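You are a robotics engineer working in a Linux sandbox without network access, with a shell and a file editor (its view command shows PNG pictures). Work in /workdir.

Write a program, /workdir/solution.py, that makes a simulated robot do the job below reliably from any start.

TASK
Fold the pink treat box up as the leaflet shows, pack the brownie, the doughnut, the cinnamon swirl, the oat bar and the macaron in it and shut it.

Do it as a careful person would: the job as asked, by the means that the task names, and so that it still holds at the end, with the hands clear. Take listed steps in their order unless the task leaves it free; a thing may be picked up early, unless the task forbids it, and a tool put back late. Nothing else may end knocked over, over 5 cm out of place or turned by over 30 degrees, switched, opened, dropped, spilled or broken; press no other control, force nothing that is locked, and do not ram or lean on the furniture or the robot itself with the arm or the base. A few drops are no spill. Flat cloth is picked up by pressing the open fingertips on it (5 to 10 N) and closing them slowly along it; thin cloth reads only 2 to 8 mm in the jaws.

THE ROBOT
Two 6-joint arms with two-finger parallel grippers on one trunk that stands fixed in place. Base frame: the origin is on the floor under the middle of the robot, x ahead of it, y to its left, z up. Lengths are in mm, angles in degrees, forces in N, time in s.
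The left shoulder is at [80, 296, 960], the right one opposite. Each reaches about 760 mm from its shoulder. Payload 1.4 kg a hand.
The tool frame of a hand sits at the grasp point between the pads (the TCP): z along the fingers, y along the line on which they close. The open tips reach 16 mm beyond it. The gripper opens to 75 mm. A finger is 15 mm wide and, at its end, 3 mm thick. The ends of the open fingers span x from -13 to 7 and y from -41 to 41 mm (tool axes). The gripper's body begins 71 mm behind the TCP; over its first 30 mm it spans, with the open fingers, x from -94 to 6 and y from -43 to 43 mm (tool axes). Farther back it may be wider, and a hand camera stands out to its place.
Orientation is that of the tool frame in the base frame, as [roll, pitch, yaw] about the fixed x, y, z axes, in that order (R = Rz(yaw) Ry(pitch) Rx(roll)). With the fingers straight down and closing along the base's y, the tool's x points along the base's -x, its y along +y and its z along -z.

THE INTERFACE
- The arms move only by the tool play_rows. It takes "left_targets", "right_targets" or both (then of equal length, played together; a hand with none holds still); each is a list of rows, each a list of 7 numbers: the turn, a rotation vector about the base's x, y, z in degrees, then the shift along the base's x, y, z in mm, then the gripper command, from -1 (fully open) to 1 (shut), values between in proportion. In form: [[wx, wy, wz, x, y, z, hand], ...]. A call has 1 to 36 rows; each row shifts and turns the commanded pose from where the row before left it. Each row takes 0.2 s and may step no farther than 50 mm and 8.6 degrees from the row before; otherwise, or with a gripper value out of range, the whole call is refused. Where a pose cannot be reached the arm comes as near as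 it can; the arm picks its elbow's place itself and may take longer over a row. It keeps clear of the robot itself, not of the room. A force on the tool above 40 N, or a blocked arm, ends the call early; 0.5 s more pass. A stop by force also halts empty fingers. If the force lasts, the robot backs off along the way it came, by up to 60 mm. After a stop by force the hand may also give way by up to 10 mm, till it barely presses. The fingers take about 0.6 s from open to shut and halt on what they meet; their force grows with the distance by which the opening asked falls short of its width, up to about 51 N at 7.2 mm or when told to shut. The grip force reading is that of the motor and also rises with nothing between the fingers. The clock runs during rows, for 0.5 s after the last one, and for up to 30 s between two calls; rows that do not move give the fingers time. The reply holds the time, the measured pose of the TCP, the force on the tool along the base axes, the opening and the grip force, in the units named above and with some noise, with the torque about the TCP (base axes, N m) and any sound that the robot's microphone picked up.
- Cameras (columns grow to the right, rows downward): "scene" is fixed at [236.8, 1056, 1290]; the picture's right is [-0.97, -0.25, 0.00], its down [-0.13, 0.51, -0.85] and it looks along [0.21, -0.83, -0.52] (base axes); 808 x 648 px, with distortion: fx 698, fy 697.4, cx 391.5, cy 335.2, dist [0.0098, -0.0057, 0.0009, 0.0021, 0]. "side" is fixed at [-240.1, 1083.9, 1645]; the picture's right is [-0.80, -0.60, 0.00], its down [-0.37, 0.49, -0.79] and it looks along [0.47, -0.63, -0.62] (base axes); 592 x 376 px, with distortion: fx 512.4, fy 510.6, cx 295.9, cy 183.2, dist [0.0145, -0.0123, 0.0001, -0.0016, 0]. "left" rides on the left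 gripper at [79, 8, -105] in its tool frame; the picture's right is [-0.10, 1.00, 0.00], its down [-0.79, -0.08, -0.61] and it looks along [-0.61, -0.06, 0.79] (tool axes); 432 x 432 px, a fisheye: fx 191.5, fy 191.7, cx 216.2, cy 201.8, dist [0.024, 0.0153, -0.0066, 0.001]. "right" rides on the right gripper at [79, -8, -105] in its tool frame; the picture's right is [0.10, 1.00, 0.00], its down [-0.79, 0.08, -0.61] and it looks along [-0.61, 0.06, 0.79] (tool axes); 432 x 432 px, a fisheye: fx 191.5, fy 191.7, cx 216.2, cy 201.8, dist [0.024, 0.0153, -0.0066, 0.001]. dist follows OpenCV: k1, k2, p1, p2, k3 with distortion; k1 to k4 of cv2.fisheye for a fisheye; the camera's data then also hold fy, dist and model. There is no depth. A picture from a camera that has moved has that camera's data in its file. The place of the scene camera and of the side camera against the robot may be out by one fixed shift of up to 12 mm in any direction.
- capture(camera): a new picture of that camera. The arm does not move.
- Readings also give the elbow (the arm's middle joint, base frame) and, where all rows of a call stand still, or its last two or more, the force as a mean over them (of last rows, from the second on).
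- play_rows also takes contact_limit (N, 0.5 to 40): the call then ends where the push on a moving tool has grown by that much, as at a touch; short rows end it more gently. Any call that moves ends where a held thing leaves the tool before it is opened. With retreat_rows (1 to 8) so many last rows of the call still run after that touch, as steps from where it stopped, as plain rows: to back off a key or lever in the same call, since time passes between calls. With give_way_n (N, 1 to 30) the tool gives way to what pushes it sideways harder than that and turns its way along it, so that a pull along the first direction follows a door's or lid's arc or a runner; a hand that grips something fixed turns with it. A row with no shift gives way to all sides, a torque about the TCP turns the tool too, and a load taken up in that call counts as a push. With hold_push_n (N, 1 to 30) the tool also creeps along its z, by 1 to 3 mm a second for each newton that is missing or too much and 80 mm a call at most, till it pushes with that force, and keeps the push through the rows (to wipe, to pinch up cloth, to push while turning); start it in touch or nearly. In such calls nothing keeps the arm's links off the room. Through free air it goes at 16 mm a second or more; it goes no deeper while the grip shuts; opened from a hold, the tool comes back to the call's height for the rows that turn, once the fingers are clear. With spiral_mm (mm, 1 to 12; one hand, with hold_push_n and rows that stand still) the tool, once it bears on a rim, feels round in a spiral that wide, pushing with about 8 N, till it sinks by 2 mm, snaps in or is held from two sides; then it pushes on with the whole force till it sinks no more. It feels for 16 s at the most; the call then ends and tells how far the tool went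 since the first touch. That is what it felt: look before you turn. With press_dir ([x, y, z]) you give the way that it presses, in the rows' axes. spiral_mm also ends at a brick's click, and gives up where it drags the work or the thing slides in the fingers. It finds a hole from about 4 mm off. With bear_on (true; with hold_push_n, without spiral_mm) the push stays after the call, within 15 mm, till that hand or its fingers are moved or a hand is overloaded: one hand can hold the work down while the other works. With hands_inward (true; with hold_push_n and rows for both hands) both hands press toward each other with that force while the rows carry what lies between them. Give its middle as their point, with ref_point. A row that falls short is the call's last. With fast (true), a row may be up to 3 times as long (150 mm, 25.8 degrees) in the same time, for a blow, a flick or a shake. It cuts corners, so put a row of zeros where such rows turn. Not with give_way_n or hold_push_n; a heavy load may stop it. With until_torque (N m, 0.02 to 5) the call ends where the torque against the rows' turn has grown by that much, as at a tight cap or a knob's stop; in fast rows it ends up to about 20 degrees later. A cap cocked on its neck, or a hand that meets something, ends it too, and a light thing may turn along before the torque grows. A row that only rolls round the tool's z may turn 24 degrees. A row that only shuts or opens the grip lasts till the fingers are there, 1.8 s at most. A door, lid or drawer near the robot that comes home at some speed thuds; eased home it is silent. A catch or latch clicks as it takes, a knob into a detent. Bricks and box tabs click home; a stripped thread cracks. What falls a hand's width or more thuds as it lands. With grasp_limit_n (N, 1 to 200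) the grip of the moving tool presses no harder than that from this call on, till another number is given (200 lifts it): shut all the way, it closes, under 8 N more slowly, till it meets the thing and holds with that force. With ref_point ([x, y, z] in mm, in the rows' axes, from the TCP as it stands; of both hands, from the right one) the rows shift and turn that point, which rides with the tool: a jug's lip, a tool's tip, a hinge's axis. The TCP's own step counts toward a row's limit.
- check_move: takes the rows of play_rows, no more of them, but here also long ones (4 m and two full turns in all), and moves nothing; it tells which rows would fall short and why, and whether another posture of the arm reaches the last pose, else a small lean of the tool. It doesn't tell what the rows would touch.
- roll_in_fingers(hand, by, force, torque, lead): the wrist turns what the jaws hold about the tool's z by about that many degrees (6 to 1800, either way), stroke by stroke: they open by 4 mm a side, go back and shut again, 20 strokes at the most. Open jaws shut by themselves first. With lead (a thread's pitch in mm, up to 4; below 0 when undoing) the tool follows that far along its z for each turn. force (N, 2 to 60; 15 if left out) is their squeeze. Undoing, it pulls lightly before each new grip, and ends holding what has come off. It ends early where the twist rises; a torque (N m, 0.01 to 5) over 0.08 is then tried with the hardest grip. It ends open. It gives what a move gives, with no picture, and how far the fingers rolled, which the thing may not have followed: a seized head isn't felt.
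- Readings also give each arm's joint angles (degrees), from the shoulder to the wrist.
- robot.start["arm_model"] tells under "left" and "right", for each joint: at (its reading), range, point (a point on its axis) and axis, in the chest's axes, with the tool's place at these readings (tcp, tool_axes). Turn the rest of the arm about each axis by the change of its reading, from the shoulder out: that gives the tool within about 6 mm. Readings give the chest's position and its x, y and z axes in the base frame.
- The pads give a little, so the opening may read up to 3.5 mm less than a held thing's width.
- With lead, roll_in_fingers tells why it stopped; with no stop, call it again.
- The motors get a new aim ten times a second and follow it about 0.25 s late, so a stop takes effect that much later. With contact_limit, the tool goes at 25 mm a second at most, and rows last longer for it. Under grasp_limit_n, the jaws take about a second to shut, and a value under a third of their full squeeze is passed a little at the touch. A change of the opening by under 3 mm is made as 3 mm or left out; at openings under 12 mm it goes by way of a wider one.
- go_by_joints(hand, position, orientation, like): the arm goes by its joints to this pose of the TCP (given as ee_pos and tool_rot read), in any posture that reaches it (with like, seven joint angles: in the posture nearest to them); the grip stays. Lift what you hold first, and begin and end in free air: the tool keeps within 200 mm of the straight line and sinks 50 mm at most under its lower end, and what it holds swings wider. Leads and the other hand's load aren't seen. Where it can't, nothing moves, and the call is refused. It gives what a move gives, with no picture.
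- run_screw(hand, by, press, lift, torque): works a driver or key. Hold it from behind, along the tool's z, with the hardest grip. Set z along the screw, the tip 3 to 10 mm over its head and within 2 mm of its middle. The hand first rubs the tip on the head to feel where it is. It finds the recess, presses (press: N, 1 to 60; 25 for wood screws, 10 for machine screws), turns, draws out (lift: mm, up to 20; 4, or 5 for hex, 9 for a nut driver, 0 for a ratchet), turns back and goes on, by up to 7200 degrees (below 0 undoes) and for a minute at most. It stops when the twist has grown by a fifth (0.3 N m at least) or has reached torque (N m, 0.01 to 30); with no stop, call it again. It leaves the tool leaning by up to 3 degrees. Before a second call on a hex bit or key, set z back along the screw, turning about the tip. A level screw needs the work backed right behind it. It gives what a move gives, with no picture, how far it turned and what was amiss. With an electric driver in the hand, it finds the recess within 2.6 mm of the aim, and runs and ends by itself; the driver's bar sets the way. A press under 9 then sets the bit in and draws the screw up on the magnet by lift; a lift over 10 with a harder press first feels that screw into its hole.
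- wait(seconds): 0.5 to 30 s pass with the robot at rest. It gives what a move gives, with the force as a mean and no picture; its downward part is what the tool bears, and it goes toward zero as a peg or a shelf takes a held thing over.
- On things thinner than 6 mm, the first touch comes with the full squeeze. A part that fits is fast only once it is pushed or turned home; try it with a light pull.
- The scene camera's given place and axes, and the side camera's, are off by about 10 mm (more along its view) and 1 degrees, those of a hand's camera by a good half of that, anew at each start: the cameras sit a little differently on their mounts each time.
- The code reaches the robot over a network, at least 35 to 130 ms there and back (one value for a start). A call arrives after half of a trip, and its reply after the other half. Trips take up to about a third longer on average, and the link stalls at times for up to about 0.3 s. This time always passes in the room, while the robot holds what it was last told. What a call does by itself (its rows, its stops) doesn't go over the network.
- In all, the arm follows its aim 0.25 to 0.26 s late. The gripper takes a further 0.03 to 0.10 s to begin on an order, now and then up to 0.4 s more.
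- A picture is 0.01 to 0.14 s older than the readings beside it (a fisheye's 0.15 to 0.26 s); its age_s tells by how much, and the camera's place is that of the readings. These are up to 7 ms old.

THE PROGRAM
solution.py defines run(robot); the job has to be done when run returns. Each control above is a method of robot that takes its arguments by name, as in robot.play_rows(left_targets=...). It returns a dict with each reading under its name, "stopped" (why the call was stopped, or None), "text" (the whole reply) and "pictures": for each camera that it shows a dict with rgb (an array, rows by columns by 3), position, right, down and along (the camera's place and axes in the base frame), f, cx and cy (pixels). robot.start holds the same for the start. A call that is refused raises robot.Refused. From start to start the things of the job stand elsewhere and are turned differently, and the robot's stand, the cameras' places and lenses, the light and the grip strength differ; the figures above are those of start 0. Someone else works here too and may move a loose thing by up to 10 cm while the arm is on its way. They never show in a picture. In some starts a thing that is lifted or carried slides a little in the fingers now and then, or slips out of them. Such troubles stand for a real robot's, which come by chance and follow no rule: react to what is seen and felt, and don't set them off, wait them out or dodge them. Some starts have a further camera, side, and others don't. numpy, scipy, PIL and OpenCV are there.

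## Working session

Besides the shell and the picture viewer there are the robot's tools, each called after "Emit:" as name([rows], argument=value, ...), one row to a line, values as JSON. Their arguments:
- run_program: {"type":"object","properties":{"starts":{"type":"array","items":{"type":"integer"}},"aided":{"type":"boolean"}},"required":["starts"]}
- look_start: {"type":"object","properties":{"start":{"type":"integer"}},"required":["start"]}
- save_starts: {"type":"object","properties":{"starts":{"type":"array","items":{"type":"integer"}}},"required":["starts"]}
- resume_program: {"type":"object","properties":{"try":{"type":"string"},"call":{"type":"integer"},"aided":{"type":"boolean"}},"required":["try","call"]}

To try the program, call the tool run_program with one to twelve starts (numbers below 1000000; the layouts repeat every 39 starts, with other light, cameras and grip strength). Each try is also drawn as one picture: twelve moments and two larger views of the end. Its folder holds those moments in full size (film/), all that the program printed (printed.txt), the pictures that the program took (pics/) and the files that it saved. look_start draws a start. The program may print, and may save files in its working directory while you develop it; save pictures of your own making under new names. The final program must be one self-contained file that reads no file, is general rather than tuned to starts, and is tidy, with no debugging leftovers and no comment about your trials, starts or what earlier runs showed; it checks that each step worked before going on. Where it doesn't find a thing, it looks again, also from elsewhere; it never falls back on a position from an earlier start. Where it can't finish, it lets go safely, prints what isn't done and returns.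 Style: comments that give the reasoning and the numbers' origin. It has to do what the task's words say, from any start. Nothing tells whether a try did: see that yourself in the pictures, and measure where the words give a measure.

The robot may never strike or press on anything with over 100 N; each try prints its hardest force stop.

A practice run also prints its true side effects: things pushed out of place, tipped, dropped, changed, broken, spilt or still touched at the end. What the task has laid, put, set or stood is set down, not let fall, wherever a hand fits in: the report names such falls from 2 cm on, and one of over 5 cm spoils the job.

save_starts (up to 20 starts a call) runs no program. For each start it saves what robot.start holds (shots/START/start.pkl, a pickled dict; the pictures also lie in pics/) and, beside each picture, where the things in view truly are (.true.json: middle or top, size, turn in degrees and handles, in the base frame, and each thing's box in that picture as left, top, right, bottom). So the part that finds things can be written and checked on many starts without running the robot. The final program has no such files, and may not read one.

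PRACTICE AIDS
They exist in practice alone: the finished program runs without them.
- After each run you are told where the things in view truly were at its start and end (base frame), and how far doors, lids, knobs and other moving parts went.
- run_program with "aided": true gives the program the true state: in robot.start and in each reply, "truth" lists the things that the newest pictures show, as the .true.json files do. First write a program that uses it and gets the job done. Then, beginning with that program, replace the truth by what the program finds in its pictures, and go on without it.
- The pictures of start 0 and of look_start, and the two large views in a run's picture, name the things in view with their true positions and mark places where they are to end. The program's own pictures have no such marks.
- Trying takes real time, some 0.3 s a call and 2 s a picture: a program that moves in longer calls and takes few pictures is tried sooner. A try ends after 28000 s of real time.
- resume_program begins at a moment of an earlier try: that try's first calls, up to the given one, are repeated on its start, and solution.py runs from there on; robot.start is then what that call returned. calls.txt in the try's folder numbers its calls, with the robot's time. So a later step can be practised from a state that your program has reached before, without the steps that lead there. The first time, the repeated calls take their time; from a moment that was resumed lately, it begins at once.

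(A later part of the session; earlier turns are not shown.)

```bash
cd /workdir; cat dev/hook.py; cat src/5_box.py
```

```text
# ======================================================================= DEV ONLY (logging)
import sys, pickle, glob, os, traceback, time
np.set_printoptions(precision=0, suppress=True, linewidth=250)
SH = {n: ''.join(w[0] for w in n.split()).upper() for n in PANELS}; SH.update({'lid': 'LID', 'flap': 'FL'})
TN = {n: 'pink treat box ' + {'flap': 'lid flap', 'left wing': 'left lid wing', 'right wing': 'right lid wing'}.get(n, n) for n in PANELS}
class D: truth = {}; calls = 0; job = None; last = {}; views = []; t = 0
_print = print
class Failed(Exception): pass
def log(*a):
    with open('log.txt', 'a') as f: _print(f'{D.t:.0f}', *a, file=f)
def print(*a): log('PRINT', *a); _print(*a)
def f0(v, n=0): return ','.join(f'{x:.{n}f}' for x in v)
def tplace():
    b = D.truth.get('pink treat box'); return vec(*b['centre'][:2], b['yaw']) if b else None
def tstate():
    if not D.truth: return ''
    b = D.truth['pink treat box']; s = f"| {f0(tplace())}" + (f" z{b['centre'][2]:.0f}" if b['centre'][2] > 742.5 else '')
    for n in PANELS:
        a = D.truth.get(TN[n], {}).get('now')
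        if a is not None and abs(a - D.last.get(n, 0)) >= 2: s += f' {SH[n]}={a:.0f}'; D.last[n] = a
    return s
def caller():
    f = sys._getframe(2)
    while f.f_code.co_name in ('move', 'travel', 'approach', 'check_grip', '_follow', '_look', 'look', '<lambda>'): f = f.f_back
    return f'{f.f_code.co_name}+{f.f_lineno - f.f_code.co_firstlineno}'
_call = Link.call
def call(self, control, **kw):
    D.calls += 1; r = _call(self, control, **kw); D.t = r.get('time', D.t)
    D.truth.update({t['name']: t for t in r.get('truth') or []})
    for k, v in r.items():
        if not (k.startswith(('left_', 'right_', 'chest', 'stop')) or 'joints allow' in k or k in ('text', 'time', 'truth', 'pictures', 'arm_model', 'taken')): log('  !', k, ':', str(v)[:200])
    return r
Link.call = call
_fol = Arm.follow
def _follow(self, way, *a, **kw):
    try: _fol(self, way, *a, **kw)
    finally:
        B = D.job.box.pose if D.job.box else np.eye(4); tr = sys._getframe(1).f_code.co_name == 'travel'
        m = min(self.margin(T) for T, _ in way)
        log(('  t ' if tr else '  m ') + self.side[0], caller(), f'p{f0(apply(inv(B) @ self.now, TIP))} e{f0(B[:3, :3].T @ apply(self.now - way[-1][0], TIP))} F{f0(B[:3, :3].T @ self.reading("ft_force"))} g{self.gap:.1f}/{self.reading("gripper_force"):.0f}' + (f' m{m:.0f}' if m < 1 else ''), tstate())
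Arm.follow = _follow
_tr = View.track
def track(self, box, angles, ranges, *a):
    r = _tr(self, box, angles, ranges, *a); D.fit = (r[2], self.agreement(r[0], r[1]), r[0][2, 3] - TABLE)
    D.views.append(dict(t=D.t, png=cv2.imencode('.png', self.data['rgb'])[1], data={k: v for k, v in self.data.items() if k != 'rgb'}, pose=self.pose, box=box, angles=dict(angles), ranges=ranges, result=(r[0], dict(r[1]), r[2]), truth=dict(D.truth)))
    return r
View.track = track
_lk = Box.look
def _look(self, arm):
    d = -1; ranges = self.ranges
    try: d = _lk(self, arm); return d
    finally:
        log('  look', arm.side[0], caller(), f'#{len(D.views) - 1} d{d:.0f} n{D.fit[0]} a{D.fit[1]:.2f} z{D.fit[2]:.1f}', 'err ' + f0(self.place - tplace(), 1) if D.truth else f0(self.place),
            *[f"{SH[n]}={self.angles[n]:.0f}" + (f"({D.truth[TN[n]]['now']:.0f})" if TN[n] in D.truth else '') for n in ranges or {}])
Box.look = _look
def terr(t):
    g = D.truth.get(t.name)
    if t.pose is None: return t.name[0] + '-'
    return t.name[0] + (f0(t.pose[:3, 3] - g['centre'] + (0, 0, t.height / 2)) + (f"/{(yaw_of(t.pose) - g['yaw'] + t.symmetry / 2) % t.symmetry - t.symmetry / 2:.0f}" if len(t.half) > 1 else '') if g else f0(t.pose[:3, 3]))
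_fit = Sight.fit; D.q = {}
def fit_(self, t, *a): r = _fit(self, t, *a); D.q[t.name] = r[1]; return r
Sight.fit = fit_
_up = Packer.update
def update_(self, sight, treats, *a):
    r = _up(self, sight, treats, *a); log('  treats', f'c{D.calls}', *[f'{terr(t)}({"+" if t in r else "?"}{D.q[t.name]:.2f})' for t in treats]); return r
Packer.update = update_
DROPS = {}
D.sights = []
_si = Sight.__init__
def si_(self, arm, ignored=()):
    _si(self, arm, ignored); P = D.job.packer
    D.sights.append(dict(t=D.t, png=cv2.imencode('.png', self.view.data['rgb'])[1], data={k: v for k, v in self.view.data.items() if k != 'rgb'}, pose=self.view.pose, now=arm.now, gap=arm.gap, ignored=[(t.name, t.pose) for t in ignored], board=P.board, box=P.box.pose, truth=dict(D.truth)))
Sight.__init__ = si_
_sv = Packer.survey
def sv_(self):
    _sv(self); g = D.truth.get('serving board'); log('  board', f0(place_of(self.board)), f0([*g['centre'][:2], g['yaw']]) if g else '')
    if D.t > TMAX: raise Failed('time')
Packer.survey = sv_
TMAX = 1e9
_put = Packer.put
def put_(self, treat, arm, grip, goal):
    if treat.name in DROPS and self.in_box(apply(self.box.pose, goal[:3, 3])):
        y = DROPS.pop(treat.name); T = shift(0, y - goal[1, 3], 72) @ self.release(treat, arm, grip, goal)[1]
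        arm.travel(self.box.pose @ T, 0, 92, pace=25, squeeze=GENTLE)
        arm.move(arm.target, OPEN, rows=4); arm.move(shift(0, 25, 0) @ arm.target); raise Stopped(f'TEST drop at {y}')
    return _put(self, treat, arm, grip, goal)
Packer.put = put_
def inbox():
    if not D.truth: return ''
    B = inv(planar(*tplace(), TABLE))
    return ' '.join(f"{n[0]}({f0(apply(B, D.truth[n]['centre']))}/{D.truth[n]['yaw'] - tplace()[2]:.0f})" for n in TREATS if n in D.truth and abs(apply(B, D.truth[n]['centre'])[1]) < 85)
INJECT = os.path.exists('/workdir/dev/inject')
D.fault = None; D.events = 0
def event(kind):
    if D.fault and D.fault[0] == kind:
        D.events += 1
        if D.events == D.fault[1]:
            D.fault = None; f = sys._getframe(2)
            while f.f_code.co_name in ('approach', '<lambda>'): f = f.f_back
            raise Stopped(f'TEST {kind} {f.f_code.co_name}+{f.f_lineno - f.f_code.co_firstlineno}')
_cg = Arm.check_grip
def check_grip(self, *a): _cg(self, *a); event('grip')
Arm.check_grip = check_grip
_lk2 = Box.look
def look(self, arm): d = _lk2(self, arm); event('look'); return d
Box.look = look
_pinch = Flap.pinch; D.missed = set()
def pinch(self):
    if INJECT and self.name == 'right wing' and self.name not in D.missed and self.angle < 40:
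        D.missed.add(self.name); u, z = self.width * polar(self.angle); o = self.outer(70)
        self.approach(0, u + 7, z + 4, o, 70, 25); self.expect(45, 0, 95)
        self.arm.follow([(self.at(0, a, 6, o), 70) for a in (u + 7, u - 35)], pace=8); raise Stopped('TEST missed pinch')
    _pinch(self)
Flap.pinch = pinch
def run(robot):
    job = D.job = Job(robot); first = 0; D.t = robot.start['time']
    D.truth.update({t['name']: t for t in robot.start.get('truth') or []})
    D.spare = False
    key = lambda r: np.r_[r['left_ee_pos'], r['right_ee_pos'], r['time'] / 20]
    if D.t > 1:
        S = min((pickle.load(open(f, 'rb')) for f in glob.glob(f'/workdir/runs/{RESUME}*/state*.pkl')), key=lambda S: norm(S['key'] - key(robot.start)))
        first, D.calls, D.truth = S['i'], S['calls'], {**S['truth'], **D.truth} if D.truth else {}; job.box = Box(job.link, None); job.room = Room.__new__(Room); job.room.__dict__ = S['room']; job.box.__dict__.update(S['box'])
        for a in (job.left, job.right): x, job.link.commands[a.side], a.opening = S[a.side]; job.link.adrift = set(); a.calibration = Calibration(a.side, x)
        job.__dict__.update(S.get('extra', {}))
        if S.get('packer'):
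            def mkt(d): t = Treat(d['name']); t.pose = d['pose']; return t
            P = job.packer = Packer(job.box, job.room, job.left, job.right); P.board = S['packer'][0]; P.waiting, P.packed = ([mkt(d) for d in l] for l in S['packer'][1:]); P.packed = {t: inv(job.box.pose) @ t.pose for t in P.packed}; job.link.food = True
    try:
        for i, step in list(enumerate(job.steps()))[first:LAST]:
            if i:
                job.link.wait(0.5); job.packer and job.packer.others(None)
                pickle.dump(dict(i=i, calls=D.calls, truth=D.truth, key=key(job.link.readings), room=job.room.__dict__, box={k: v for k, v in job.box.__dict__.items() if k != 'link'},
                    extra={k: v for k, v in job.__dict__.items() if k not in ('link', 'left', 'right', 'box', 'room', 'packer')},
                    packer=job.packer and (job.packer.board, [t.__dict__ for t in job.packer.waiting], [t.__dict__ for t in job.packer.packed]),
                    **{a.side: (np.r_[a.calibration.offsets, a.calibration.foot, a.calibration.camera_error], job.link.commands[a.side], a.opening) for a in (job.left, job.right)}), open(f'state{i}.pkl', 'wb'))
            log(f'== {i} {step[0]} (call {D.calls})')
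            rng = np.random.default_rng([i, int(abs(robot.start['left_ee_pos'][0]) * 10), int(abs(robot.start['right_ee_pos'][1]) * 10)]); D.events = 0; D.fault = None
            if INJECT and not D.spare and i not in (0, 2) and not 15 <= i < 20 and rng.random() < 0.6:
                D.fault = ('grip', rng.integers(1, 4)) if rng.random() < 0.5 and i not in (4, 9, 20) else ('look', rng.integers(2, 12 if i in (1, 3, 11, 12, 13) else 7))
            if INJECT and 5 <= i <= 8 and not D.fault: D.fault = ('grip', rng.integers(2, 6))
            if os.path.exists('/workdir/dev/drops') and i == 15: DROPS.update({'oat bar': rng.choice([-104, -104, -115]), list(TREATS)[rng.choice([0, 1, 2, 4])]: rng.choice([-30, -30, -108])})
            if INJECT and i == 20: D.fault = ('look', rng.integers(5, 7))
            if INJECT and i == 4: D.fault = ('look', 6)
            if not job.attempt(*step): raise Failed(step[0])
            log('DONE', step[0], *[f"{SH[n]}={D.truth[TN[n]]['now']:.0f}" for n in PANELS if TN[n] in D.truth and abs(D.truth[TN[n]]['now']) > 2], f0(job.box.place), inbox())
        log('FINISHED')
    except Exception as e:
        print('FAIL', traceback.format_exc() if not isinstance(e, Failed) else e)
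    pickle.dump(D.views, open('views.pkl', 'wb')); pickle.dump(D.sights, open('sights.pkl', 'wb'))

# ----------------------------------------------------------------- keeping track of the box

class Box:
    """What is known of the box: where it stands and how far its hinges are bent."""

    def __init__(self, link, place):
        self.link, self.pose, self.angles = link, place, dict(FLAT)
        self.ranges, self.cameras = {}, {}

    def expect(self, hinges):
        """Tell what a move should have left hinges at, and their bounds: {name: (at, low, high)}."""
        self.angles.update({name: hinge[0] for name, hinge in hinges.items()})
        self.ranges = {name: hinge[1:] for name, hinge in hinges.items()}

    def check(self, name, least):
        if self.angles[name] < least:
            raise Stopped(f"the {name} stands at only {self.angles[name]:.0f} degrees")
        self.ranges = {}

    @property
    def place(self):
        return place_of(self.pose)

    def register(self, camera):
        """Correct a fixed camera's pose by the flat blank, which the left hand has measured."""
        view = self.link.capture(camera)
        near = fit_area([view], self.pose, FLAT, {})[0]
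        seen = view.fit_outline(near, FLAT, (1, 1, 1, 15, 15, 15), {}, (8, 5, 3, 3))[0]
        view.pose = self.cameras[camera] = self.pose @ inv(seen) @ view.pose
        return view

    def fixed_views(self):
        views = [self.link.capture(camera) for camera in self.cameras]
        for view, T in zip(views, self.cameras.values()):
            view.pose = T
        return views

    def search(self, view):
        """Find the box anew, in a hand's view and those of the fixed cameras."""
        views = [view, *self.fixed_views()]
        fits = [fit_area(views, self.pose @ planar(0, 0, yaw), self.angles, self.ranges)
                for yaw in (0, -35, 35)]
        self.pose, self.angles, _ = max(fits, key=lambda fit: fit[2])

    def look(self, arm):
        """Measure the box from a hand.  Gives how far it has moved at the fingertips."""
        view, tips = arm.view(), apply(arm.now, TIP)
        before = apply(inv(self.pose), tips)
        for last in (False, True):
            seen, angles, count = view.track(self.pose, self.angles, self.ranges)
            if view.agreement(seen, angles) > 0.85:
                break
            if last:
                raise Stopped("the box does not look as it should")
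            self.search(view)
        local = apply(inv(seen), tips)
        moved = norm((local - before)[:2])
        if count > 50 or moved > 12:                # a view with few edges can only confirm
            # The box stands level; what tilt the fit has is taken out about the fingertips.
            self.pose = planar(*tips[:2], yaw_of(seen), TABLE) @ shift(*-local[:2], 0)
        self.angles = angles
        return moved

    def approach(self, arm, target, opening, height=80):
        """Go to target(), a pose near the box, looking on the way: it may have been moved."""
        for _ in range(3):
            if arm.margin(target()) < -6:
                raise Stopped("the box is out of reach")
            if apart(arm.now, target()) > 70:       # a longer way may cross the 57 mm high walls
                height = max(height, 80)
            arm.travel(arm.above(target(), height), opening, height)
            arm.anchor()
            if self.look(arm) < 25:
                arm.travel(target(), opening, height)
                if self.look(arm) < 12:
                    return
        raise Stopped("the box does not stay in its place")


class Room:
    """Where on the table the box may go."""

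    CELL = 5

    def __init__(self, views, blank):
        """The first of the views is that of the parked left hand."""
        grids = [top_view(view, np.maximum(view.table, view.pink * view.silhouette(blank, FLAT)),
                          TABLE, self.CELL) for view in views]
        _, x, y = grids[0]
        free = np.uint8(np.max([grid[0] for grid in grids], axis=0) > 0.5)
        free = cv2.morphologyEx(free, cv2.MORPH_CLOSE, np.ones((5, 5)))
        # From elsewhere than over the near edge, its green face would pass for part of the top.
        self.corner, self.edge = vec(x[0, 0], y[0, 0]), x[0, np.argmax(grids[0][0].mean(axis=0) > 0.3)]
        free[x < self.edge + 10] = 1                # card may stand out over the near edge
        self.clearance = self.CELL * (cv2.distanceTransform(free, cv2.DIST_L2, 3)
                                      - cv2.distanceTransform(1 - free, cv2.DIST_L2, 3))

    def crowding(self, places, angles):
        """For each (x, y, yaw) of the box, by how much it falls short of 20 mm of clearance."""
        if angles["front wall"] > 40:               # it then stands over the board and the treats
            angles = {**angles, "front wall": 85}
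        outline = np.concatenate([apply(T, CORNERS[n]) for n, T in panel_poses(angles).items()])
        points = np.array([apply(planar(*place), outline)[:, :2] for place in places])
        return (20 - sample(self.clearance, (points - self.corner) / self.CELL).min(axis=1)).clip(0)

    def place(self, angles, least_y, spot=None):
        """A free (x, y, yaw) near the right arm, with the whole base on the table.

        Between x = 370 and 405 the left arm reaches all hinges.  Given a spot of the blank, it is
        one where a fingertip can be pressed on the table there instead: past the table's edge,
        and past x = 280, for nearer to the trunk the force readings are too coarse."""
        xs = np.maximum(np.arange(370, 406 if spot is None else 476, 5), self.edge + 108)
        ys = np.arange(least_y, 340, 10)
        places = np.array(list(itertools.product(xs, ys, (0, -5, 5, -10))))
        cost = np.abs(places - (385, least_y, 0)) @ (0.2, 0.15, 0.5) + self.crowding(places, angles)
        if spot is not None:
            out = vec(*(apply(planar(*place), spot)[0] for place in places))
            cost += 2 * (max(280, self.edge + 20) - out).clip(0)
        return places[np.argmin(cost)]

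    def route(self, start, goal, angles):
        """Places from start to goal, bowed aside as far as is needed to miss the other things."""
        k = np.linspace(0, 1, 13)[:, None]
        routes = {(x, y, 0): start + k * (goal - start) + 4 * k * (1 - k) * (x, y, 0)
                  for x in (0, -20, 20) for y in (0, -20, 20, 40, 60)}
        return routes[min(routes, key=lambda bow: norm(bow) / 10
                          + norm(self.crowding(routes[bow], angles)))]
```

```bash
cd /workdir; for r in runs/12[5-9]_*; do echo "## $r"; awk '$2=="=="{on=($3==20)} on' $r/log.txt | grep -E "tuck\+2[568]|press_home\+2|look_from_front\+3|DONE|PRINT|!" | cut -c1-210 | sed 's/RS=.*IW=[0-9]*//'; done 2>/dev/null | tail -90
```

```text
1722   m r tuck+28 p3,-111,111 e1,2,-1 F2,2,-1 g0.0/44 | 376,201,-1 FL=96
1731   m l press_home+2 p1,-41,56 e-0,-1,2 F-1,1,1 g0.0/40 | 376,201,-1 LS=89 BW=88 LID=92 FL=87
1750   look r look_from_front+3 #155 d5 n231 a0.98 z-4.4 err 6.4,-3.3,-1.3 BW=90(88) LID=90(93) FL=88(87)
1756 DONE shut the lid  BW=88 LID=93 RW=100 LW=94 FL=87 382,198,-2 m(0,48,15/-82) c(51,43,14/3) d(-50,36,14/-125) o(29,-21,14/180) b(-46,-16,17/-90)
## runs/127_start20
## runs/127_start22
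1648 PRINT shut the lid: TEST look tuck+13
1712   m r tuck+25 p2,-55,52 e-1,-4,-1 F-1,-1,1 g0.0/38 | 413,108,-1 FL=94
1717   m l tuck+26 p-0,7,68 e-1,2,6 F-1,5,10 g0.0/42 | 412,94,-1 BW=90 LID=78 FL=113
1720   m r tuck+28 p3,-112,111 e1,1,-1 F1,1,-2 g0.0/39 | 412,93,-1 LID=81 FL=96
1729   m l press_home+2 p0,-38,55 e-0,1,2 F-2,2,1 g0.0/42 | 411,89,-1 LID=93 FL=87
1749   look r look_from_front+3 #154 d10 n289 a0.98 z-4.0 err 1.0,0.4,-0.7 BW=89(88) LID=91(93) FL=88(87)
1755 DONE shut the lid  BW=88 LID=93 RW=99 LW=95 FL=87 412,89,-2 m(-1,48,15/-12) c(59,42,14/-32) d(-47,42,14/-84) o(41,-23,14/-1) b(-44,-19,17/0)
## runs/127_start27
## runs/127_start9
## runs/128_start13
1517 PRINT shut the lid: TEST look tuck+13
1578   m r tuck+25 p1,-52,53 e-3,-6,-3 F-0,-2,2 g0.0/39 | 416,130,0 LID=69 FL=100
1583   m l tuck+26 p-1,8,70 e-2,3,8 F2,9,16 g0.0/34 | 416,115,0 BW=90 LID=75 FL=114
1585   m r tuck+28 p3,-113,112 e1,-1,0 F-1,-1,-1 g0.0/39 | 416,114,0 LID=82 FL=96
1595   m l press_home+2 p-0,-38,55 e-1,1,2 F-1,1,2 g0.0/34 | 416,112,0 LID=93 FL=87
1614   look r look_from_front+3 #143 d16 n152 a0.95 z-3.6 err -10.4,2.2,-1.1 BW=94(88) LID=92(94) FL=88(86)
1620 DONE shut the lid  BW=88 LID=94 RW=99 LW=98 FL=86 406,114,-1 m(-7,26,15/-32) c(45,42,14/-116) d(-51,42,14/-97) o(35,-17,14/0) b(-46,-19,17/-1)
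## runs/128_start20
1859 PRINT shut the lid: TEST look tuck+11
1923   m r tuck+25 p1,-53,52 e-3,-6,-4 F-2,-2,1 g0.0/43 | 412,109,-2 LID=71 FL=102
1927   m l tuck+26 p-0,9,69 e-1,3,7 F1,8,13 g0.0/41 | 412,98,-2 BW=90 LID=77 FL=114
1929   m r tuck+28 p3,-112,112 e1,0,0 F2,1,-1 g0.0/43 | 412,98,-2 LID=82 FL=96
1939   m l press_home+2 p0,-38,55 e-0,1,2 F-1,0,2 g0.0/41 | 411,95,-2 LID=93 FL=87
1958   look r look_from_front+3 #166 d10 n287 a0.98 z-5.1 err 1.4,1.2,0.0 BW=88(88) LID=92(94) FL=88(86)
1964 DONE shut the lid  BW=88 LID=94 RW=98 LW=96 FL=86 412,96,-2 m(0,50,15/-3) c(58,37,14/-5) d(-49,39,14/5) o(41,-19,14/0) b(-45,-16,17/0)
## runs/128_start27
## runs/128_start34
1496 PRINT shut the lid: TEST look tuck+13
1556   m r tuck+25 p2,-52,53 e-2,-6,-3 F-1,-1,2 g0.0/40 | 384,116,-1 LID=72 FL=101
1560   m l tuck+26 p-1,8,70 e-2,3,7 F2,10,16 g0.0/44 | 384,105,-1 BW=90 LID=77 FL=113
1562   m r tuck+28 p2,-112,111 e0,-0,-1 F0,0,-1 g0.0/40 | 383,103,-1 LID=82 FL=96
1573   m l press_home+2 p1,-38,56 e-0,1,3 F1,2,3 g0.0/43 | 383,101,-1 BW=88 LID=93 FL=87
1592   look r look_from_front+3 #147 d9 n286 a0.98 z-1.9 err 6.3,-3.5,-0.0 BW=90(88) LID=91(93) FL=88(87)
1598 DONE shut the lid  BW=88 LID=93 RW=98 LW=96 FL=87 389,98,-1 m(-2,53,15/-11) c(55,43,14/-62) d(-48,41,14/-68) o(39,-20,14/0) b(-45,-24,17/91)
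## runs/128_start5
1652 PRINT shut the lid: TEST look tuck+11
1710   m r tuck+25 p2,-56,52 e-1,-5,-1 F-0,-1,2 g0.0/39 | 378,109,-1 BW=85 LID=71
1714   m l tuck+26 p-2,9,70 e-3,4,8 F1,9,18 g0.0/40 | 377,95,-1 BW=90 LID=75 FL=113
1716   m r tuck+28 p3,-112,111 e1,1,-1 F1,2,-1 g0.0/39 | 377,94,-1 RBE=90 LID=81 FL=96
1727   m l press_home+2 p-0,-38,55 e-1,1,2 F-1,1,2 g0.0/41 | 377,90,-1 LID=92 FL=88
1746   look r look_from_front+3 #167 d16 n255 a0.98 z-4.2 err 8.7,-3.6,-0.5 BW=88(88) LID=92(93) FL=88(87)
1752 DONE shut the lid  BW=88 LID=93 RW=98 LW=93 FL=87 386,86,-1 m(2,65,15/1) c(58,41,14/-50) d(-53,39,14/47) o(36,-23,14/-2) b(-48,-21,17/-1)
## runs/128_start9
## runs/129_start15
1661   m r tuck+25 p-13,-50,48 e0,-4,0 F-1,-1,3 g0.0/40 | 388,229,-6 LID=72
1666   m l tuck+26 p-3,19,70 e-5,13,7 F1,16,25 g0.0/41 | 388,228,-7 LBE=91 BW=91 LID=75 FL=123
1668   m r tuck+28 p-10,-108,107 e1,1,-0 F0,2,-1 g0.0/40 | 384,211,-8 LID=81 FL=96
1681   m l press_home+2 p-1,-38,55 e-2,2,1 F-0,2,2 g0.0/40 | 384,205,-7 LID=92 FL=88
1703   look r look_from_front+3 #120 d19 n295 a0.98 z-2.1 err 2.2,-4.4,-1.1 BW=88(88) LID=92(92) FL=88(88)
1712 DONE shut the lid  BW=88 LID=92 RW=98 LW=93 FL=88 386,201,-8 m(3,43,15/-79) c(51,38,14/4) d(-52,36,14/43) o(42,-21,14/180) b(-44,-20,17/90)
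## runs/129_start27
1504   m r tuck+25 p3,-54,52 e-0,-3,-1 F-0,-2,2 g0.0/37 | 397,105,-1 FL=96
1509   m l tuck+26 p-1,7,70 e-2,2,7 F1,7,13 g0.0/35 | 395,90,-1 BW=90 LID=74 FL=114
1511   m r tuck+28 p3,-111,111 e2,2,-1 F1,-0,-1 g0.0/37 | 395,89,-1 LID=78 FL=98
1522   m l press_home+2 p-2,-34,64 e-3,5,11 F1,5,21 g0.0/36 | 393,57,-1
1542   look r look_from_front+3 #127 d44 n122 a0.93 z-2.1 err -8.1,-1.4,-0.2 BW=93(87) LID=80(81) FL=88(93)
1548 PRINT shut the lid: the lid stands at only 80 degrees
1600   m r tuck+25 p5,-51,53 e1,0,1 F-1,-1,3 g0.0/38 | 393,68,-1
1605   m l tuck+26 p0,7,65 e-0,1,3 F1,2,4 g0.0/34 | 393,68,-1 LID=87
1607   m r tuck+28 p3,-112,110 e2,0,-2 F0,0,-2 g0.0/39 | 392,66,-1
1618   m l press_home+2 p1,-40,55 e0,-1,2 F0,-1,3 g0.0/34 | 392,66,-1 LID=93 FL=87
1637   look r look_from_front+3 #134 d16 n172 a0.95 z-3.0 err -7.4,-1.5,-0.1 BW=89(88) LID=92(93) FL=88(87)
1642 DONE shut the lid  BW=88 LID=93 RW=99 LW=96 FL=87 385,64,-1 m(0,45,15/-46) c(56,31,14/-119) d(-52,29,14/-74) o(49,-30,14/0) b(-48,-20,17/-1)
## runs/129_start3
1575   m r tuck+25 p2,-52,53 e-2,-5,-3 F-1,-1,1 g0.0/44 | 382,104,0 BW=85 LID=69 FL=98
1580   m l tuck+26 p-1,8,72 e-2,2,9 F-0,10,16 g0.0/40 | 381,86,1 BW=90 LID=72 FL=113
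1582   m r tuck+28 p2,-111,112 e0,2,0 F1,0,-1 g0.0/44 | 380,85,1 LID=79 FL=97
1593   m l press_home+2 p-6,-30,64 e-6,9,12 F1,5,24 g0.0/40 | 376,58,8
1612   look r look_from_front+3 #122 d44 n205 a0.93 z-2.1 err 5.1,-5.7,-1.1 BW=97(87) LID=83(81) FL=88(93)
1618 DONE shut the lid  BW=87 LID=81 RW=100 LW=95 FL=93 381,52,7 m(3,56,15/-2) c(61,37,14/156) d(-57,36,14/-132) o(48,-24,14/-182) b(-46,-16,17/-180)
## runs/129_start30
1464   m r tuck+25 p2,-55,51 e-1,-4,-2 F-0,-2,2 g0.0/45 | 403,106,-2 LID=69
1469   m l tuck+26 p-3,13,70 e-4,7,8 F1,12,17 g0.0/41 | 402,88,-3 BW=90 LID=72 FL=112
1472   m r tuck+28 p3,-112,111 e1,0,-1 F1,0,-1 g0.0/45 | 401,80,-3 LID=78 FL=98
1482   m l press_home+2 p-0,-38,55 e-1,2,2 F0,1,3 g0.0/42 | 401,75,-3 LID=93 FL=87
1502   look r look_from_front+3 #131 d27 n268 a0.98 z-2.0 err -12.2,2.4,-0.3 BW=88(89) LID=92(93) FL=88(87)
1507 DONE shut the lid  BW=89 LID=93 RW=97 LW=97 FL=87 389,77,-3 m(-0,45,15/171) c(51,35,14/135) d(-54,43,14/53) o(45,-23,14/179) b(-47,-15,17/179)
## runs/129_start9
1569   m r tuck+25 p1,-52,53 e-3,-6,-3 F-0,-1,1 g0.0/37 | 405,107,0 BW=85 LID=71 FL=102
1573   m l tuck+26 p-1,9,72 e-2,4,10 F-0,11,19 g0.0/38 | 405,94,0 BW=90 LID=75 FL=113
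1576   m r tuck+28 p2,-112,111 e0,0,-1 F1,0,-1 g0.0/37 | 404,91,-1 LID=82 FL=96
1586   m l press_home+2 p-1,-34,63 e-2,5,10 F2,4,17 g0.0/38 | 404,69,0 LID=85
1606   look r look_from_front+3 #127 d33 n237 a0.98 z-3.0 err 9.6,-2.4,-0.9 BW=88(90) LID=92(93) FL=88(88)
1612 DONE shut the lid  BW=90 LID=93 RW=96 LW=97 FL=88 414,67,-1 m(16,53,15/-22) c(63,47,14/-34) d(-37,47,14/-90) o(42,-21,14/0) b(-38,-7,17/-96)
```

```bash
cd /workdir; cat tools/pics.py; ls runs/129_start3 runs/129_start3/film; grep -n "!" runs/129_start27/log.txt | head
```

```text
# tools/pics.py RUN t0 t1 [cams] -> out/a.png : pictures taken between robot times
import sys,re,glob,cv2,numpy as np,json
ims=[]
for spec in sys.argv[1:]:
    run,ts=spec.split(':'); d=glob.glob(f'/workdir/runs/{run}')[0]
    caps=[l for l in open(d+'/calls.txt') if 'capture' in l]
    fs=sorted(glob.glob(d+'/pics/*.png'),key=lambda f:int(f.split('/')[-1].split('_')[0])); k=min(len(fs),len(caps)); fs=fs[-k:]; caps=caps[-k:]
    T=[float(re.findall(r'([\d.]+) s',l)[0]) for l in caps]
    for t in ts.split(','):
        i=int(np.argmin(np.abs(np.array(T)-float(t)))); im=cv2.resize(cv2.imread(fs[i]),(432,432)); cv2.putText(im,f'{T[i]:.0f} '+fs[i].split('/')[-1],(3,425),0,.5,(0,255,255)); ims.append(im); print(fs[i])
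c=min(3,len(ims)); ims+=[ims[0]*0]*(-len(ims)%c)
cv2.imwrite('/workdir/out/a.png',np.vstack([np.hstack(ims[i:i+c]) for i in range(0,len(ims),c)]))
runs/129_start3:
calls.txt
film
film.png
log.txt
pics
printed.txt
sights.pkl
solution.py
state1.pkl
state10.pkl
state11.pkl
state12.pkl
state13.pkl
state14.pkl
state15.pkl
state16.pkl
state17.pkl
state18.pkl
state19.pkl
state2.pkl
state20.pkl
state3.pkl
state4.pkl
state5.pkl
state6.pkl
state7.pkl
state8.pkl
state9.pkl
views.pkl

runs/129_start3/film:
00_0s.png
01_45s.png
02_87s.png
03_165s.png
04_263s.png
05_416s.png
06_606s.png
07_748s.png
08_925s.png
09_1148s.png
10_1386s.png
11_1618s.png
318:673   ! heard : click, click
```

```bash
cd /workdir; cat src/8b_pack.py; sed -n 1,45p src/8a_treats.py
```

```text
# -------------------------------------------------------------------------------- packing

GRASP = vec(-3, 0, 6)               # where between the pads a treat's middle is held
GENTLE = 4                          # N; soft food keeps a dent from about 7 N on
FIRST = operator.itemgetter(0)


def reach(arm, T):
    """An arm's least margin on its way down to a pose."""
    return min(arm.margin(shift(0, 0, z) @ T) for z in (0, 40, 85))


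class Packer:
    """Finds the treats and carries them into the box."""

    def __init__(self, box, room, left, right):
        self.box, self.room, self.arms = box, room, (right, left)
        self.waiting = [Treat(name) for name in TREATS]
        self.packed = {}                            # treat: its pose in the box's frame
        self.lost = []                              # those that have slipped, in order
        self.lost_over_box = False                  # where the hand was when the last one did
        self.shunned = []                           # poses at which a hand has been stopped
        self.board = box.pose @ shift(40, -250, 0)  # until it is seen: the table before the box

    def in_box(self, place):
        return (np.abs(apply(inv(self.box.pose), (*place[:2], 0))[:2]) < (96.5, 79)).all()

    def level(self, place):
        """Height of what a treat at that place lies on."""
        on_board = (np.abs(apply(inv(self.board), (*place[:2], 0))[:2]) < BOARD).all()
        return TABLE + (CARD if self.in_box(place) else BOARD_HEIGHT * on_board)

    def around(self, T, half):
        return np.maximum(apply(T, footprint(half)), (self.room.edge, -np.inf, 0))

    def fallen(self, treat):
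        return treat.pose is not None and self.in_box(treat.pose[:2, 3])

    def hemmed_in(self):
        """Whether a treat has slipped to the foot of the front wall, so that no finger fits there."""
        foot = apply(self.box.pose, vec(*[(x, -79, 10) for x in range(-90, 91, 15)]))
        return any(treat.distance(foot) < 15 for treat in self.lost
                   if treat in self.waiting and treat.pose is not None and not self.fallen(treat))

    def update(self, sight, treats, region=None):
        """Note where treats show, and give those that do.  Unknown ones are sought in the region."""
        seen = []
        for treat in itertools.filterfalse(self.fallen, treats):
            T, shown = treat.pose, False
            if T is not None:
                T, _, share = sight.fit(treat, place_of(T), T[2, 3])
                shown = share > 0.45 and apart(T, treat.pose) < 18
            if not shown and (T is not None or region is not None):
                # Where all the others are known, a further lookalike can only be this treat.
                others = self.others(treat)
                last = T is None and len(others) == len(TREATS) - 1
                image = sight.alike(treat) * sight.beside(others) if last else sight.chance[treat.name]
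                place = sight.search(image, treat.half, TABLE + 25, range(0, treat.symmetry, 15),
                                     region if T is None else self.around(treat.pose, (150,)))
                T, share, alike = sight.fit(treat, place, self.level(place))
                if self.in_box(place):
                    shown = share > 0.55 and sight.lost is treat
                elif any(other.distance(T[None, :3, 3]) < treat.half[-1] - 8 for other in others):
                    shown = share > 0.45            # another treat or its shadow scores up to 0.38
                else:
                    shown = share > 0.27 or last and alike > 0.5
            if shown and sight.covers(treat, T):
                treat.pose = T
                treat.opening = min(OPEN, treat.width + (12 if self.fallen(treat) else 24))
                seen.append(treat)
        return seen

    def sight(self, arm):
        sight = Sight(arm, [treat for treat in self.others(None) if treat in self.packed])
        if any(treat.name == "oat bar" for treat in self.lost):
            sight.off_board(self.board, self.box.pose)
        return sight

    def look_down(self, T):
        """Look at a place from 30 cm above it, with the right hand unless it is out of reach.

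        An arm jams at full stretch, so what neither reaches is looked at from farther back."""
        def options():
            for back, arm, lean in itertools.product(range(0, 301, 50), self.arms,
                                                     (0, 8, -8, 16, -16, 24, 32)):
                out = bearing(T[:3, 3] - MOUNT[arm.side])
                spot = T[:3, 3] - vec(*back * polar(out), 0)
                yield arm, tool_at(hanging(out, lean, out), spot, vec(58, 0, 200))

        arm, target = max(options(), key=lambda option: min(5, Arm.margin(*option)))
        self.go(arm, target, 130)
        if not (self.lost and self.in_box(T[:2, 3])):
            return self.sight(arm)
        self.box.look(arm)
        return self.sight(arm).inside(self.box.pose, self.lost[-1])

    def go(self, arm, target, height):
        for other in self.arms:
            if other is not arm:
                other.park()
        arm.travel(target, OPEN, height)
        arm.anchor()

    def survey(self):
        """Find the board and the missing treats, looking farther afield while there are any.

        The others keep their poses, which may come from a closer look."""
        def missing():
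            return [treat for treat in self.waiting if treat.pose is None]

        inside = self.around(self.box.pose, (90, 75))
        if self.lost_over_box:
            self.lost_over_box = False
            self.update(self.look_down(self.box.pose), self.lost[-1:], inside)
        for _ in range(3):
            before, sight = self.board, self.look_down(self.board)
            self.board = planar(*sight.search(sight.wood, BOARD, TABLE + BOARD_HEIGHT,
                                              range(0, 180, 4), self.around(before, (380,))), TABLE)
            if apart(self.board, before) < 50:
                break
        near = self.around(self.board, BOARD + 90)
        afield = np.r_[self.around(self.board, BOARD + 160), self.around(self.box.pose, (200,))]
        corners = sorted((self.board @ shift(*130 * polar(angle), 0) for angle in range(45, 360, 90)),
                         key=lambda T: T[0, 3])         # what is raked ends up on the near side
        self.update(sight, missing(), near)
        for T, region in [(self.box.pose, inside), *((T, near) for T in corners),
                          *((T, afield) for T in (self.box.pose @ shift(0, -50, 0), *corners))]:
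            if missing():
                self.update(self.look_down(T), missing(), region)

    def others(self, treat):
        for other, place in self.packed.items():
            other.pose = self.box.pose @ place
        return [t for t in (*self.waiting, *self.packed) if t is not treat and t.pose is not None]

    def free_place(self, treat, frame, half, wish, spacing):
        """The pose nearest to a wished (x, y, yaw) at which a treat lies within a rectangle and
        apart from the others.  It is given in the box's frame."""
        steps, choices = np.array(list(itertools.product(*[range(-100, 101, 5)] * 2, [0]))), []
        for yaw in (0, 90):
            T = planar(*wish) @ planar(0, 0, yaw)
            outlines = apply(T, footprint(treat.half, 10)) + steps[:, None]
            room = (half - np.abs(outlines[..., :2])).min(axis=(1, 2))
            for other in self.others(treat):
                room = np.minimum(room, other.distance(apply(frame, outlines)) - spacing)
            cost = norm(steps) + yaw / 2 - 50 * room.clip(None, 0)
            choices.append((cost.min(), shift(*steps[cost.argmin()]) @ T))
        return inv(self.box.pose) @ frame @ min(choices, key=FIRST)[1]

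    def slot(self, treat):
        """Its place in the 166 by 126 mm that the wings, the flap and the back ears leave."""
        return self.free_place(treat, self.box.pose @ shift(0, 3, CARD), (83, 63), (*treat.slot, 0), 3)

    def relay(self, treat):
        """A place on the board from which the left hand can take it over."""
        wish = inv(self.board) @ planar(380, 30, -45)
        return self.free_place(treat, self.board @ shift(0, 0, BOARD_HEIGHT), BOARD - 12,
                               (*wish[:2, 3].clip(45 - BOARD, BOARD - 45), yaw_of(wish)), 25)

    def ease(self, treat, arm, T, gap):
        """How freely a hand comes down to T: its clearance in mm, unless the reach is tighter.

        Card gives way, so the walls may be brushed."""
        margin = reach(arm, T)
        if margin < 2:
            return margin - 12
        hand = apply(T, np.r_[finger(gap, 1), finger(gap, -1)])
        x, y, z = apply(inv(self.box.pose), hand).T
        inward = np.minimum(95 - np.abs(x), 72.5 - np.abs(y - 1.7))
        walls = distance(np.c_[inward if self.in_box(T[:2, 3]) else -10 - inward, z - 57])
        lid = distance(np.c_[np.abs(x) - 100, 120 - y, z - 50 - 0.52 * (y - 79)])   # with its wings
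        failures = sum(norm(rotvec(inv(bad) @ T)) < 20 and apart(bad, T) < 25
                       for bad in self.shunned)
        return min(9, margin, walls + 3, lid,
                   *(t.distance(hand) for t in self.others(treat))) - 4 * failures

    def release(self, treat, arm, grip, goal):
        """The best way to set a held treat down: its ease, and the hand's pose in the box's frame.

        Where the reach asks for it, the treat is set down a little aslant.  Up to a lean of 30
        degrees the camera stays over the walls."""
        out = bearing(apply(self.box.pose, goal[:3, 3]) - MOUNT[arm.side]) - self.box.place[2]
        options = []
        for tilt in (tilt for tilt in (0, 8, 16) if -grip[2, 2] > cos(31 - tilt)):
            T = pose(turn(vec(*polar(out - 90), 0), tilt) @ goal[:3, :3], goal[:3, 3])
            T = shift(0, 0, goal[2, 3] - apply(T, footprint(treat.half))[:, 2].min()) @ T
            # Held, the treat is centred between the fingers, which then barely need to open.
            options += [(self.ease(treat, arm, self.box.pose @ hand, treat.width - 1) - tilt / 8, hand)
                        for hand in T @ treat.turns @ grip]
        return max(options, key=FIRST)

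    def plan(self, treat, goal):
        """The best way to move a treat: its ease, the arm, and the grip in the treat's frame."""
        plans = []
        # The steepest lean grips highest, so it is given up for a treat that keeps slipping.
        leans = (-8, 0, 7, 14, 22) + (30,) * (self.lost.count(treat) < 2)
        for lean, arm in itertools.product(leans, self.arms):
            # The fingers' lowest corner stays 3.5 mm over what the treat lies on.
            height = 3.5 + 10 * cos(lean) + 10 * sin(abs(lean))
            grips = treat.turns @ tool_at(hanging(0, lean), height * EZ, GRASP)
            take, grip = max(((self.ease(treat, arm, treat.pose @ grip, treat.opening), grip)
                              for grip in grips), key=FIRST)
            leave = self.release(treat, arm, grip, goal)[0]
            plans.append((min(take, leave) - abs(lean - 15) / 20, arm, grip))
        return max(plans, key=FIRST)

    def rake(self, treat):
        """Draw a treat that is too far to be gripped toward the right arm, with two fingertips.

        They stay 9 mm high: the stretched arm sags by up to 5, and must not hook the board.  A bar
        that lies across is drawn by its nearer end: lengthwise it is gripped 80 mm farther out."""
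        arm, out = self.arms[0], bearing(treat.pose[:3, 3] - MOUNT["right"])
        frame = planar(*treat.pose[:2, 3], out, treat.pose[2, 3])
        lying = inv(frame) @ treat.pose
        far = apply(lying, footprint(treat.half))[:, 0].max()
        across = treat.symmetry == 180 and abs(lying[1, 0]) > sin(50)
        side, gap = (-np.copysign(24, lying[0, 0]) * lying[1, 0], 0) if across else (0, 22)

        def behind(lean, pull, z):
            return frame @ tool_at(hanging(0, lean), (far + 12 + lean / 3 - pull, side, z),
                                   TIP + 7 * EX)

        lean = max(range(0, 61, 5), key=lambda lean: min(5, reach(arm, behind(lean, 0, 9))))
        treat.pose = None
        self.go(arm, behind(lean, 0, 50), 85)
        arm.follow([(behind(lean, *spot), gap) for spot in ((0, 50), (0, 9), (95, 9), (85, 60))],
                   pace=8)

    def aim(self, treat, ease, arm, grip):
        """Bring the hand over a treat, and give the grip unless the plan no longer holds.

        The treat may be moved meanwhile, so the last look is from just over the treats' tops."""
        T = treat.pose @ grip
        self.go(arm, shift(0, 0, 70) @ T, 85)
        for z, treats in ((70, self.waiting), (32, [treat])):
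            arm.move(shift(0, 0, z) @ T, pace=15)
            if self.fallen(treat):                  # a wall may hide it now, so go by the box
                lying = inv(self.box.pose) @ treat.pose
                self.box.look(arm)
                treat.pose = self.box.pose @ lying
            elif treat not in self.update(self.sight(arm), treats):
                treat.pose = None
                self.shunned.append(T)
                return None
            grip = min(treat.turns @ grip, key=lambda grip: norm(rotvec(inv(T) @ treat.pose @ grip)))
            before, T = T, treat.pose @ grip
            if apart(T, before) > 15 or self.ease(treat, arm, T, treat.opening) < min(ease - 3, 1):
                return None
        return grip

    def pick(self, treat, arm, T):
        """Grip a treat and lift it.  Jaws that close further on the way show that it slips."""
        arm.follow([(shift(0, 0, z) @ T, treat.opening) for z in (32, 32, 15, 0, 0)], pace=15)
        arm.move(T, 0, rows=6, squeeze=GENTLE)
        arm.check_grip(treat.name, treat.width - 16, treat.width + 8)
        gap = arm.gap
        for z in (15, 80):
            arm.move(shift(0, 0, z) @ T, pace=15)
            arm.check_grip(treat.name, gap - 3, gap + 3)

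    def way_in(self, treat, arm, T):
        """Where on the hand's way to T in the box the held treat is 15 mm past the walls."""
        here, there = (apply(inv(self.box.pose), hand[:3, 3])[:2] for hand in (arm.now, T))
        room = vec(95, 72.5) - max(treat.half) - 15
        inside = here.clip(np.minimum(-room, there), np.maximum(room, there))
        entry = shift(*self.box.pose[:3, :2] @ (inside - there)) @ T
        return entry if reach(arm, entry) > 2 else T

    def put(self, treat, arm, grip, goal):
        """Carry the held treat over the wall, set it down and see that it lies there.

        It clears the wall even if it has slid down to the fingertips.  Then it goes on only 14 mm
        over the tallest treat, so that it cannot fall far."""
        box, gap = self.box, arm.gap
        on_board = not self.in_box(apply(box.pose, goal[:3, 3]))
        for tries_left in (3, 2, 1, 0):
            ease, release = self.release(treat, arm, grip, goal)
            if ease < -9 or not tries_left:
                raise Stopped("the box has moved")
            T = box.pose @ release
            entry = T if on_board else self.way_in(treat, arm, T)
            arm.travel(shift(0, 0, 42) @ entry, 0, 92, pace=25, squeeze=GENTLE)
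            arm.move(shift(0, 0, 42) @ T, pace=20)
            if on_board or box.look(arm) < 20 and reach(arm, box.pose @ release) > 1.5:
                break
        if arm.gap < gap - 10:
            raise Stopped(f"the {treat.name} has slipped")
        T = box.pose @ release
        arm.follow([(shift(0, 0, z) @ T, 0) for z in (42, 12, 5, 0, -1)], pace=15)
        arm.follow([(T, gap + 9)] * 4 + [(shift(0, 0, 80) @ T, gap + 9)], pace=15)
        sight = Sight(arm)
        if sight.chance["card"][sight.mask(T @ inv(grip), treat.hull) > 0].mean() > 0.55:
            raise Stopped(f"the {treat.name} does not lie in its place")
        return release @ inv(grip)

    def put_back(self, treat, arm, taken):
        """Set a treat that is still held down where it was taken, so that it does not fall."""
        for _ in range(3):
            with suppress(Stopped):
                if arm.opening == 0 and arm.gap > 15:
                    arm.anchor()
                    arm.move(arm.now, squeeze=GENTLE)
                    arm.check_grip(treat.name, 15, OPEN)
                    arm.travel(shift(0, 0, 10) @ taken, 0, 92, pace=20, squeeze=GENTLE)
                    arm.follow([(taken, 0)] * 2 + [(taken, treat.opening)] * 4)

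    def move(self, treat, goal):
        """Carry a treat to a pose in the box's frame, and give the pose at which it then lies.

        Gives None, and leaves it alone, if from close by it lies otherwise than was thought."""
        ease, arm, grip = self.plan(treat, goal)
        taken = None
        try:
            grip = self.aim(treat, ease, arm, grip)
            if grip is None:
                return None
            taken, treat.pose = treat.pose @ grip, None
            self.pick(treat, arm, taken)
            return self.put(treat, arm, grip, goal)
        except MISHAPS:
            self.shunned.append(arm.target)
            if taken is not None:
                self.lost.append(treat)
                self.put_back(treat, arm, taken)
                self.lost_over_box = self.in_box(arm.now[:2, 3])
            raise

    def straighten(self, treat):
        """Move a treat that has slipped into the box to its place, if need be and fingers fit."""
        goal, lying = self.slot(treat), inv(self.box.pose) @ treat.pose
        if apart(goal, lying) > 10 and self.lost.count(treat) < 3 and self.plan(treat, goal)[0] > -9:
            return self.move(treat, goal)
        return lying

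    def pack_one(self):
        """Pack the first treat that can go straight in; while none can, bring one nearer."""
        for least in [-3] * 7 + [-9] * 2:               # of ease; in the end a tight fit will do
            if any(treat.pose is None for treat in self.waiting):
                self.survey()
            seen = [treat for treat in self.waiting if treat.pose is not None]
            if not seen:
                raise Stopped(f"the {self.waiting[0].name} is not in sight")
            fallen = next(filter(self.fallen, seen), None)
            ready = fallen or next((t for t in seen if self.plan(t, self.slot(t))[0] > least), None)
            away = {treat: norm((treat.pose[:3, 3] - MOUNT["right"])[:2]) for treat in seen}
            treat, lying = ready or min(seen, key=away.get), None
            if fallen:
                print(f"The {treat.name} has slipped into the box.")
                lying = self.straighten(treat)
            elif ready:
                lying = self.move(treat, self.slot(treat))
            elif self.hemmed_in():
                raise Stopped("a treat lies against the box")
            elif self.plan(treat, self.relay(treat))[0] > least:
                self.move(treat, self.relay(treat))
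            elif away[treat] > 450 and treat.pose[0, 3] > self.room.edge + 140:
                self.rake(treat)
            if lying is not None:
                self.waiting.remove(treat)
                self.packed[treat] = lying
                return
        raise Stopped(f"the {treat.name} cannot be gripped")


# ----------------------------------------------------------------------- finding the treats

BOARD, BOARD_HEIGHT = vec(95, 125), 12.0            # half sizes and thickness of the serving board
# Half sizes (one for what is round), height, the heights between which it shows its own colour,
# and its place in the box: the round ones at the back, which is filled first.
TREATS = {"macaron": ((21.5,), 24, (4, 20), (0, 41)),
          "cinnamon swirl": ((26,), 22, (6, 16), (54, 35)),
          "doughnut": ((26,), 23, (8, 16), (-54, 35)),
          "oat bar": ((37.5, 20), 22, (22,), (34, -25)),
          "brownie": ((25, 25), 28, (0, 28), (-45, -25))}
SHADED = {"oat bar": (0, 22), "brownie": (28,)}     # the heights that show in the box instead
# Logs of red/green, blue/green, brightness and grain, less those of the board: their means and
# spreads as measured in pictures.  A thing with several looks has several rows.
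COLOURS = [
    ("brownie", (0.01, 0.30, -0.85, 0.37), (0.073, 0.18, 0.17, 0.64)),
    ("brownie", (-0.14, 0.53, -0.65, 0.10), (0.055, 0.08, 0.15, 0.6)),
    ("doughnut", (0.07, -0.02, 0.08, 0.72), (0.036, 0.08, 0.18, 0.37)),
    ("doughnut", (-0.05, 0.20, 0.18, 0.93), (0.057, 0.1, 0.18, 0.35)),
    ("cinnamon swirl", (0.08, 0.05, -0.22, 0.74), (0.056, 0.11, 0.16, 0.39)),
    ("oat bar", (0.06, -0.14, 0.07, -0.03), (0.026, 0.08, 0.1, 0.45)),
    ("macaron", (-0.53, 0.02, 0.25, 0.10), (0.038, 0.057, 0.12, 0.64)),
    ("board", (0.00, -0.01, 0.00, -0.20), (0.012, 0.024, 0.067, 0.29)),
    ("board", (0.02, -0.06, -0.23, 0.46), (0.047, 0.094, 0.16, 0.41)),
    ("board", (-0.02, 0.05, 0.10, -0.24), (0.015, 0.028, 0.072, 0.35)),
    ("table", (-0.56, 0.40, 0.03, -0.74), (0.025, 0.038, 0.16, 0.63)),
    ("card", (0.00, 0.69, 0.29, -0.56), (0.045, 0.053, 0.17, 0.75)),
    ("card", (0.11, 0.58, -0.50, 0.70), (0.055, 0.12, 0.2, 0.75)),
    ("robot", (-0.32, 0.66, -0.55, -0.16), (0.032, 0.061, 0.22, 0.76)),
    ("unknown", (-0.1, 0.2, -0.1, 0.5), (0.3, 0.4, 0.6, 1))]

# What a treat passes for in a slanting view, with the light's sheen on it.
LOOKALIKE = {"cinnamon swirl": "doughnut", "doughnut": "cinnamon swirl", "oat bar": "doughnut"}


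def footprint(half, z=0.0):
    """Outline of a disc (one half size) or a rectangle (two)."""
    if len(half) == 1:
        return np.array([(*half[0] * polar(angle), z) for angle in range(0, 360, 20)])
    return edge_points(symmetric(half * vec(1, -1), half), 15, 0)[0] + z * EZ


def distance(beyond):
    """Least signed distance of points from a block, given how far each lies beyond its faces."""
```

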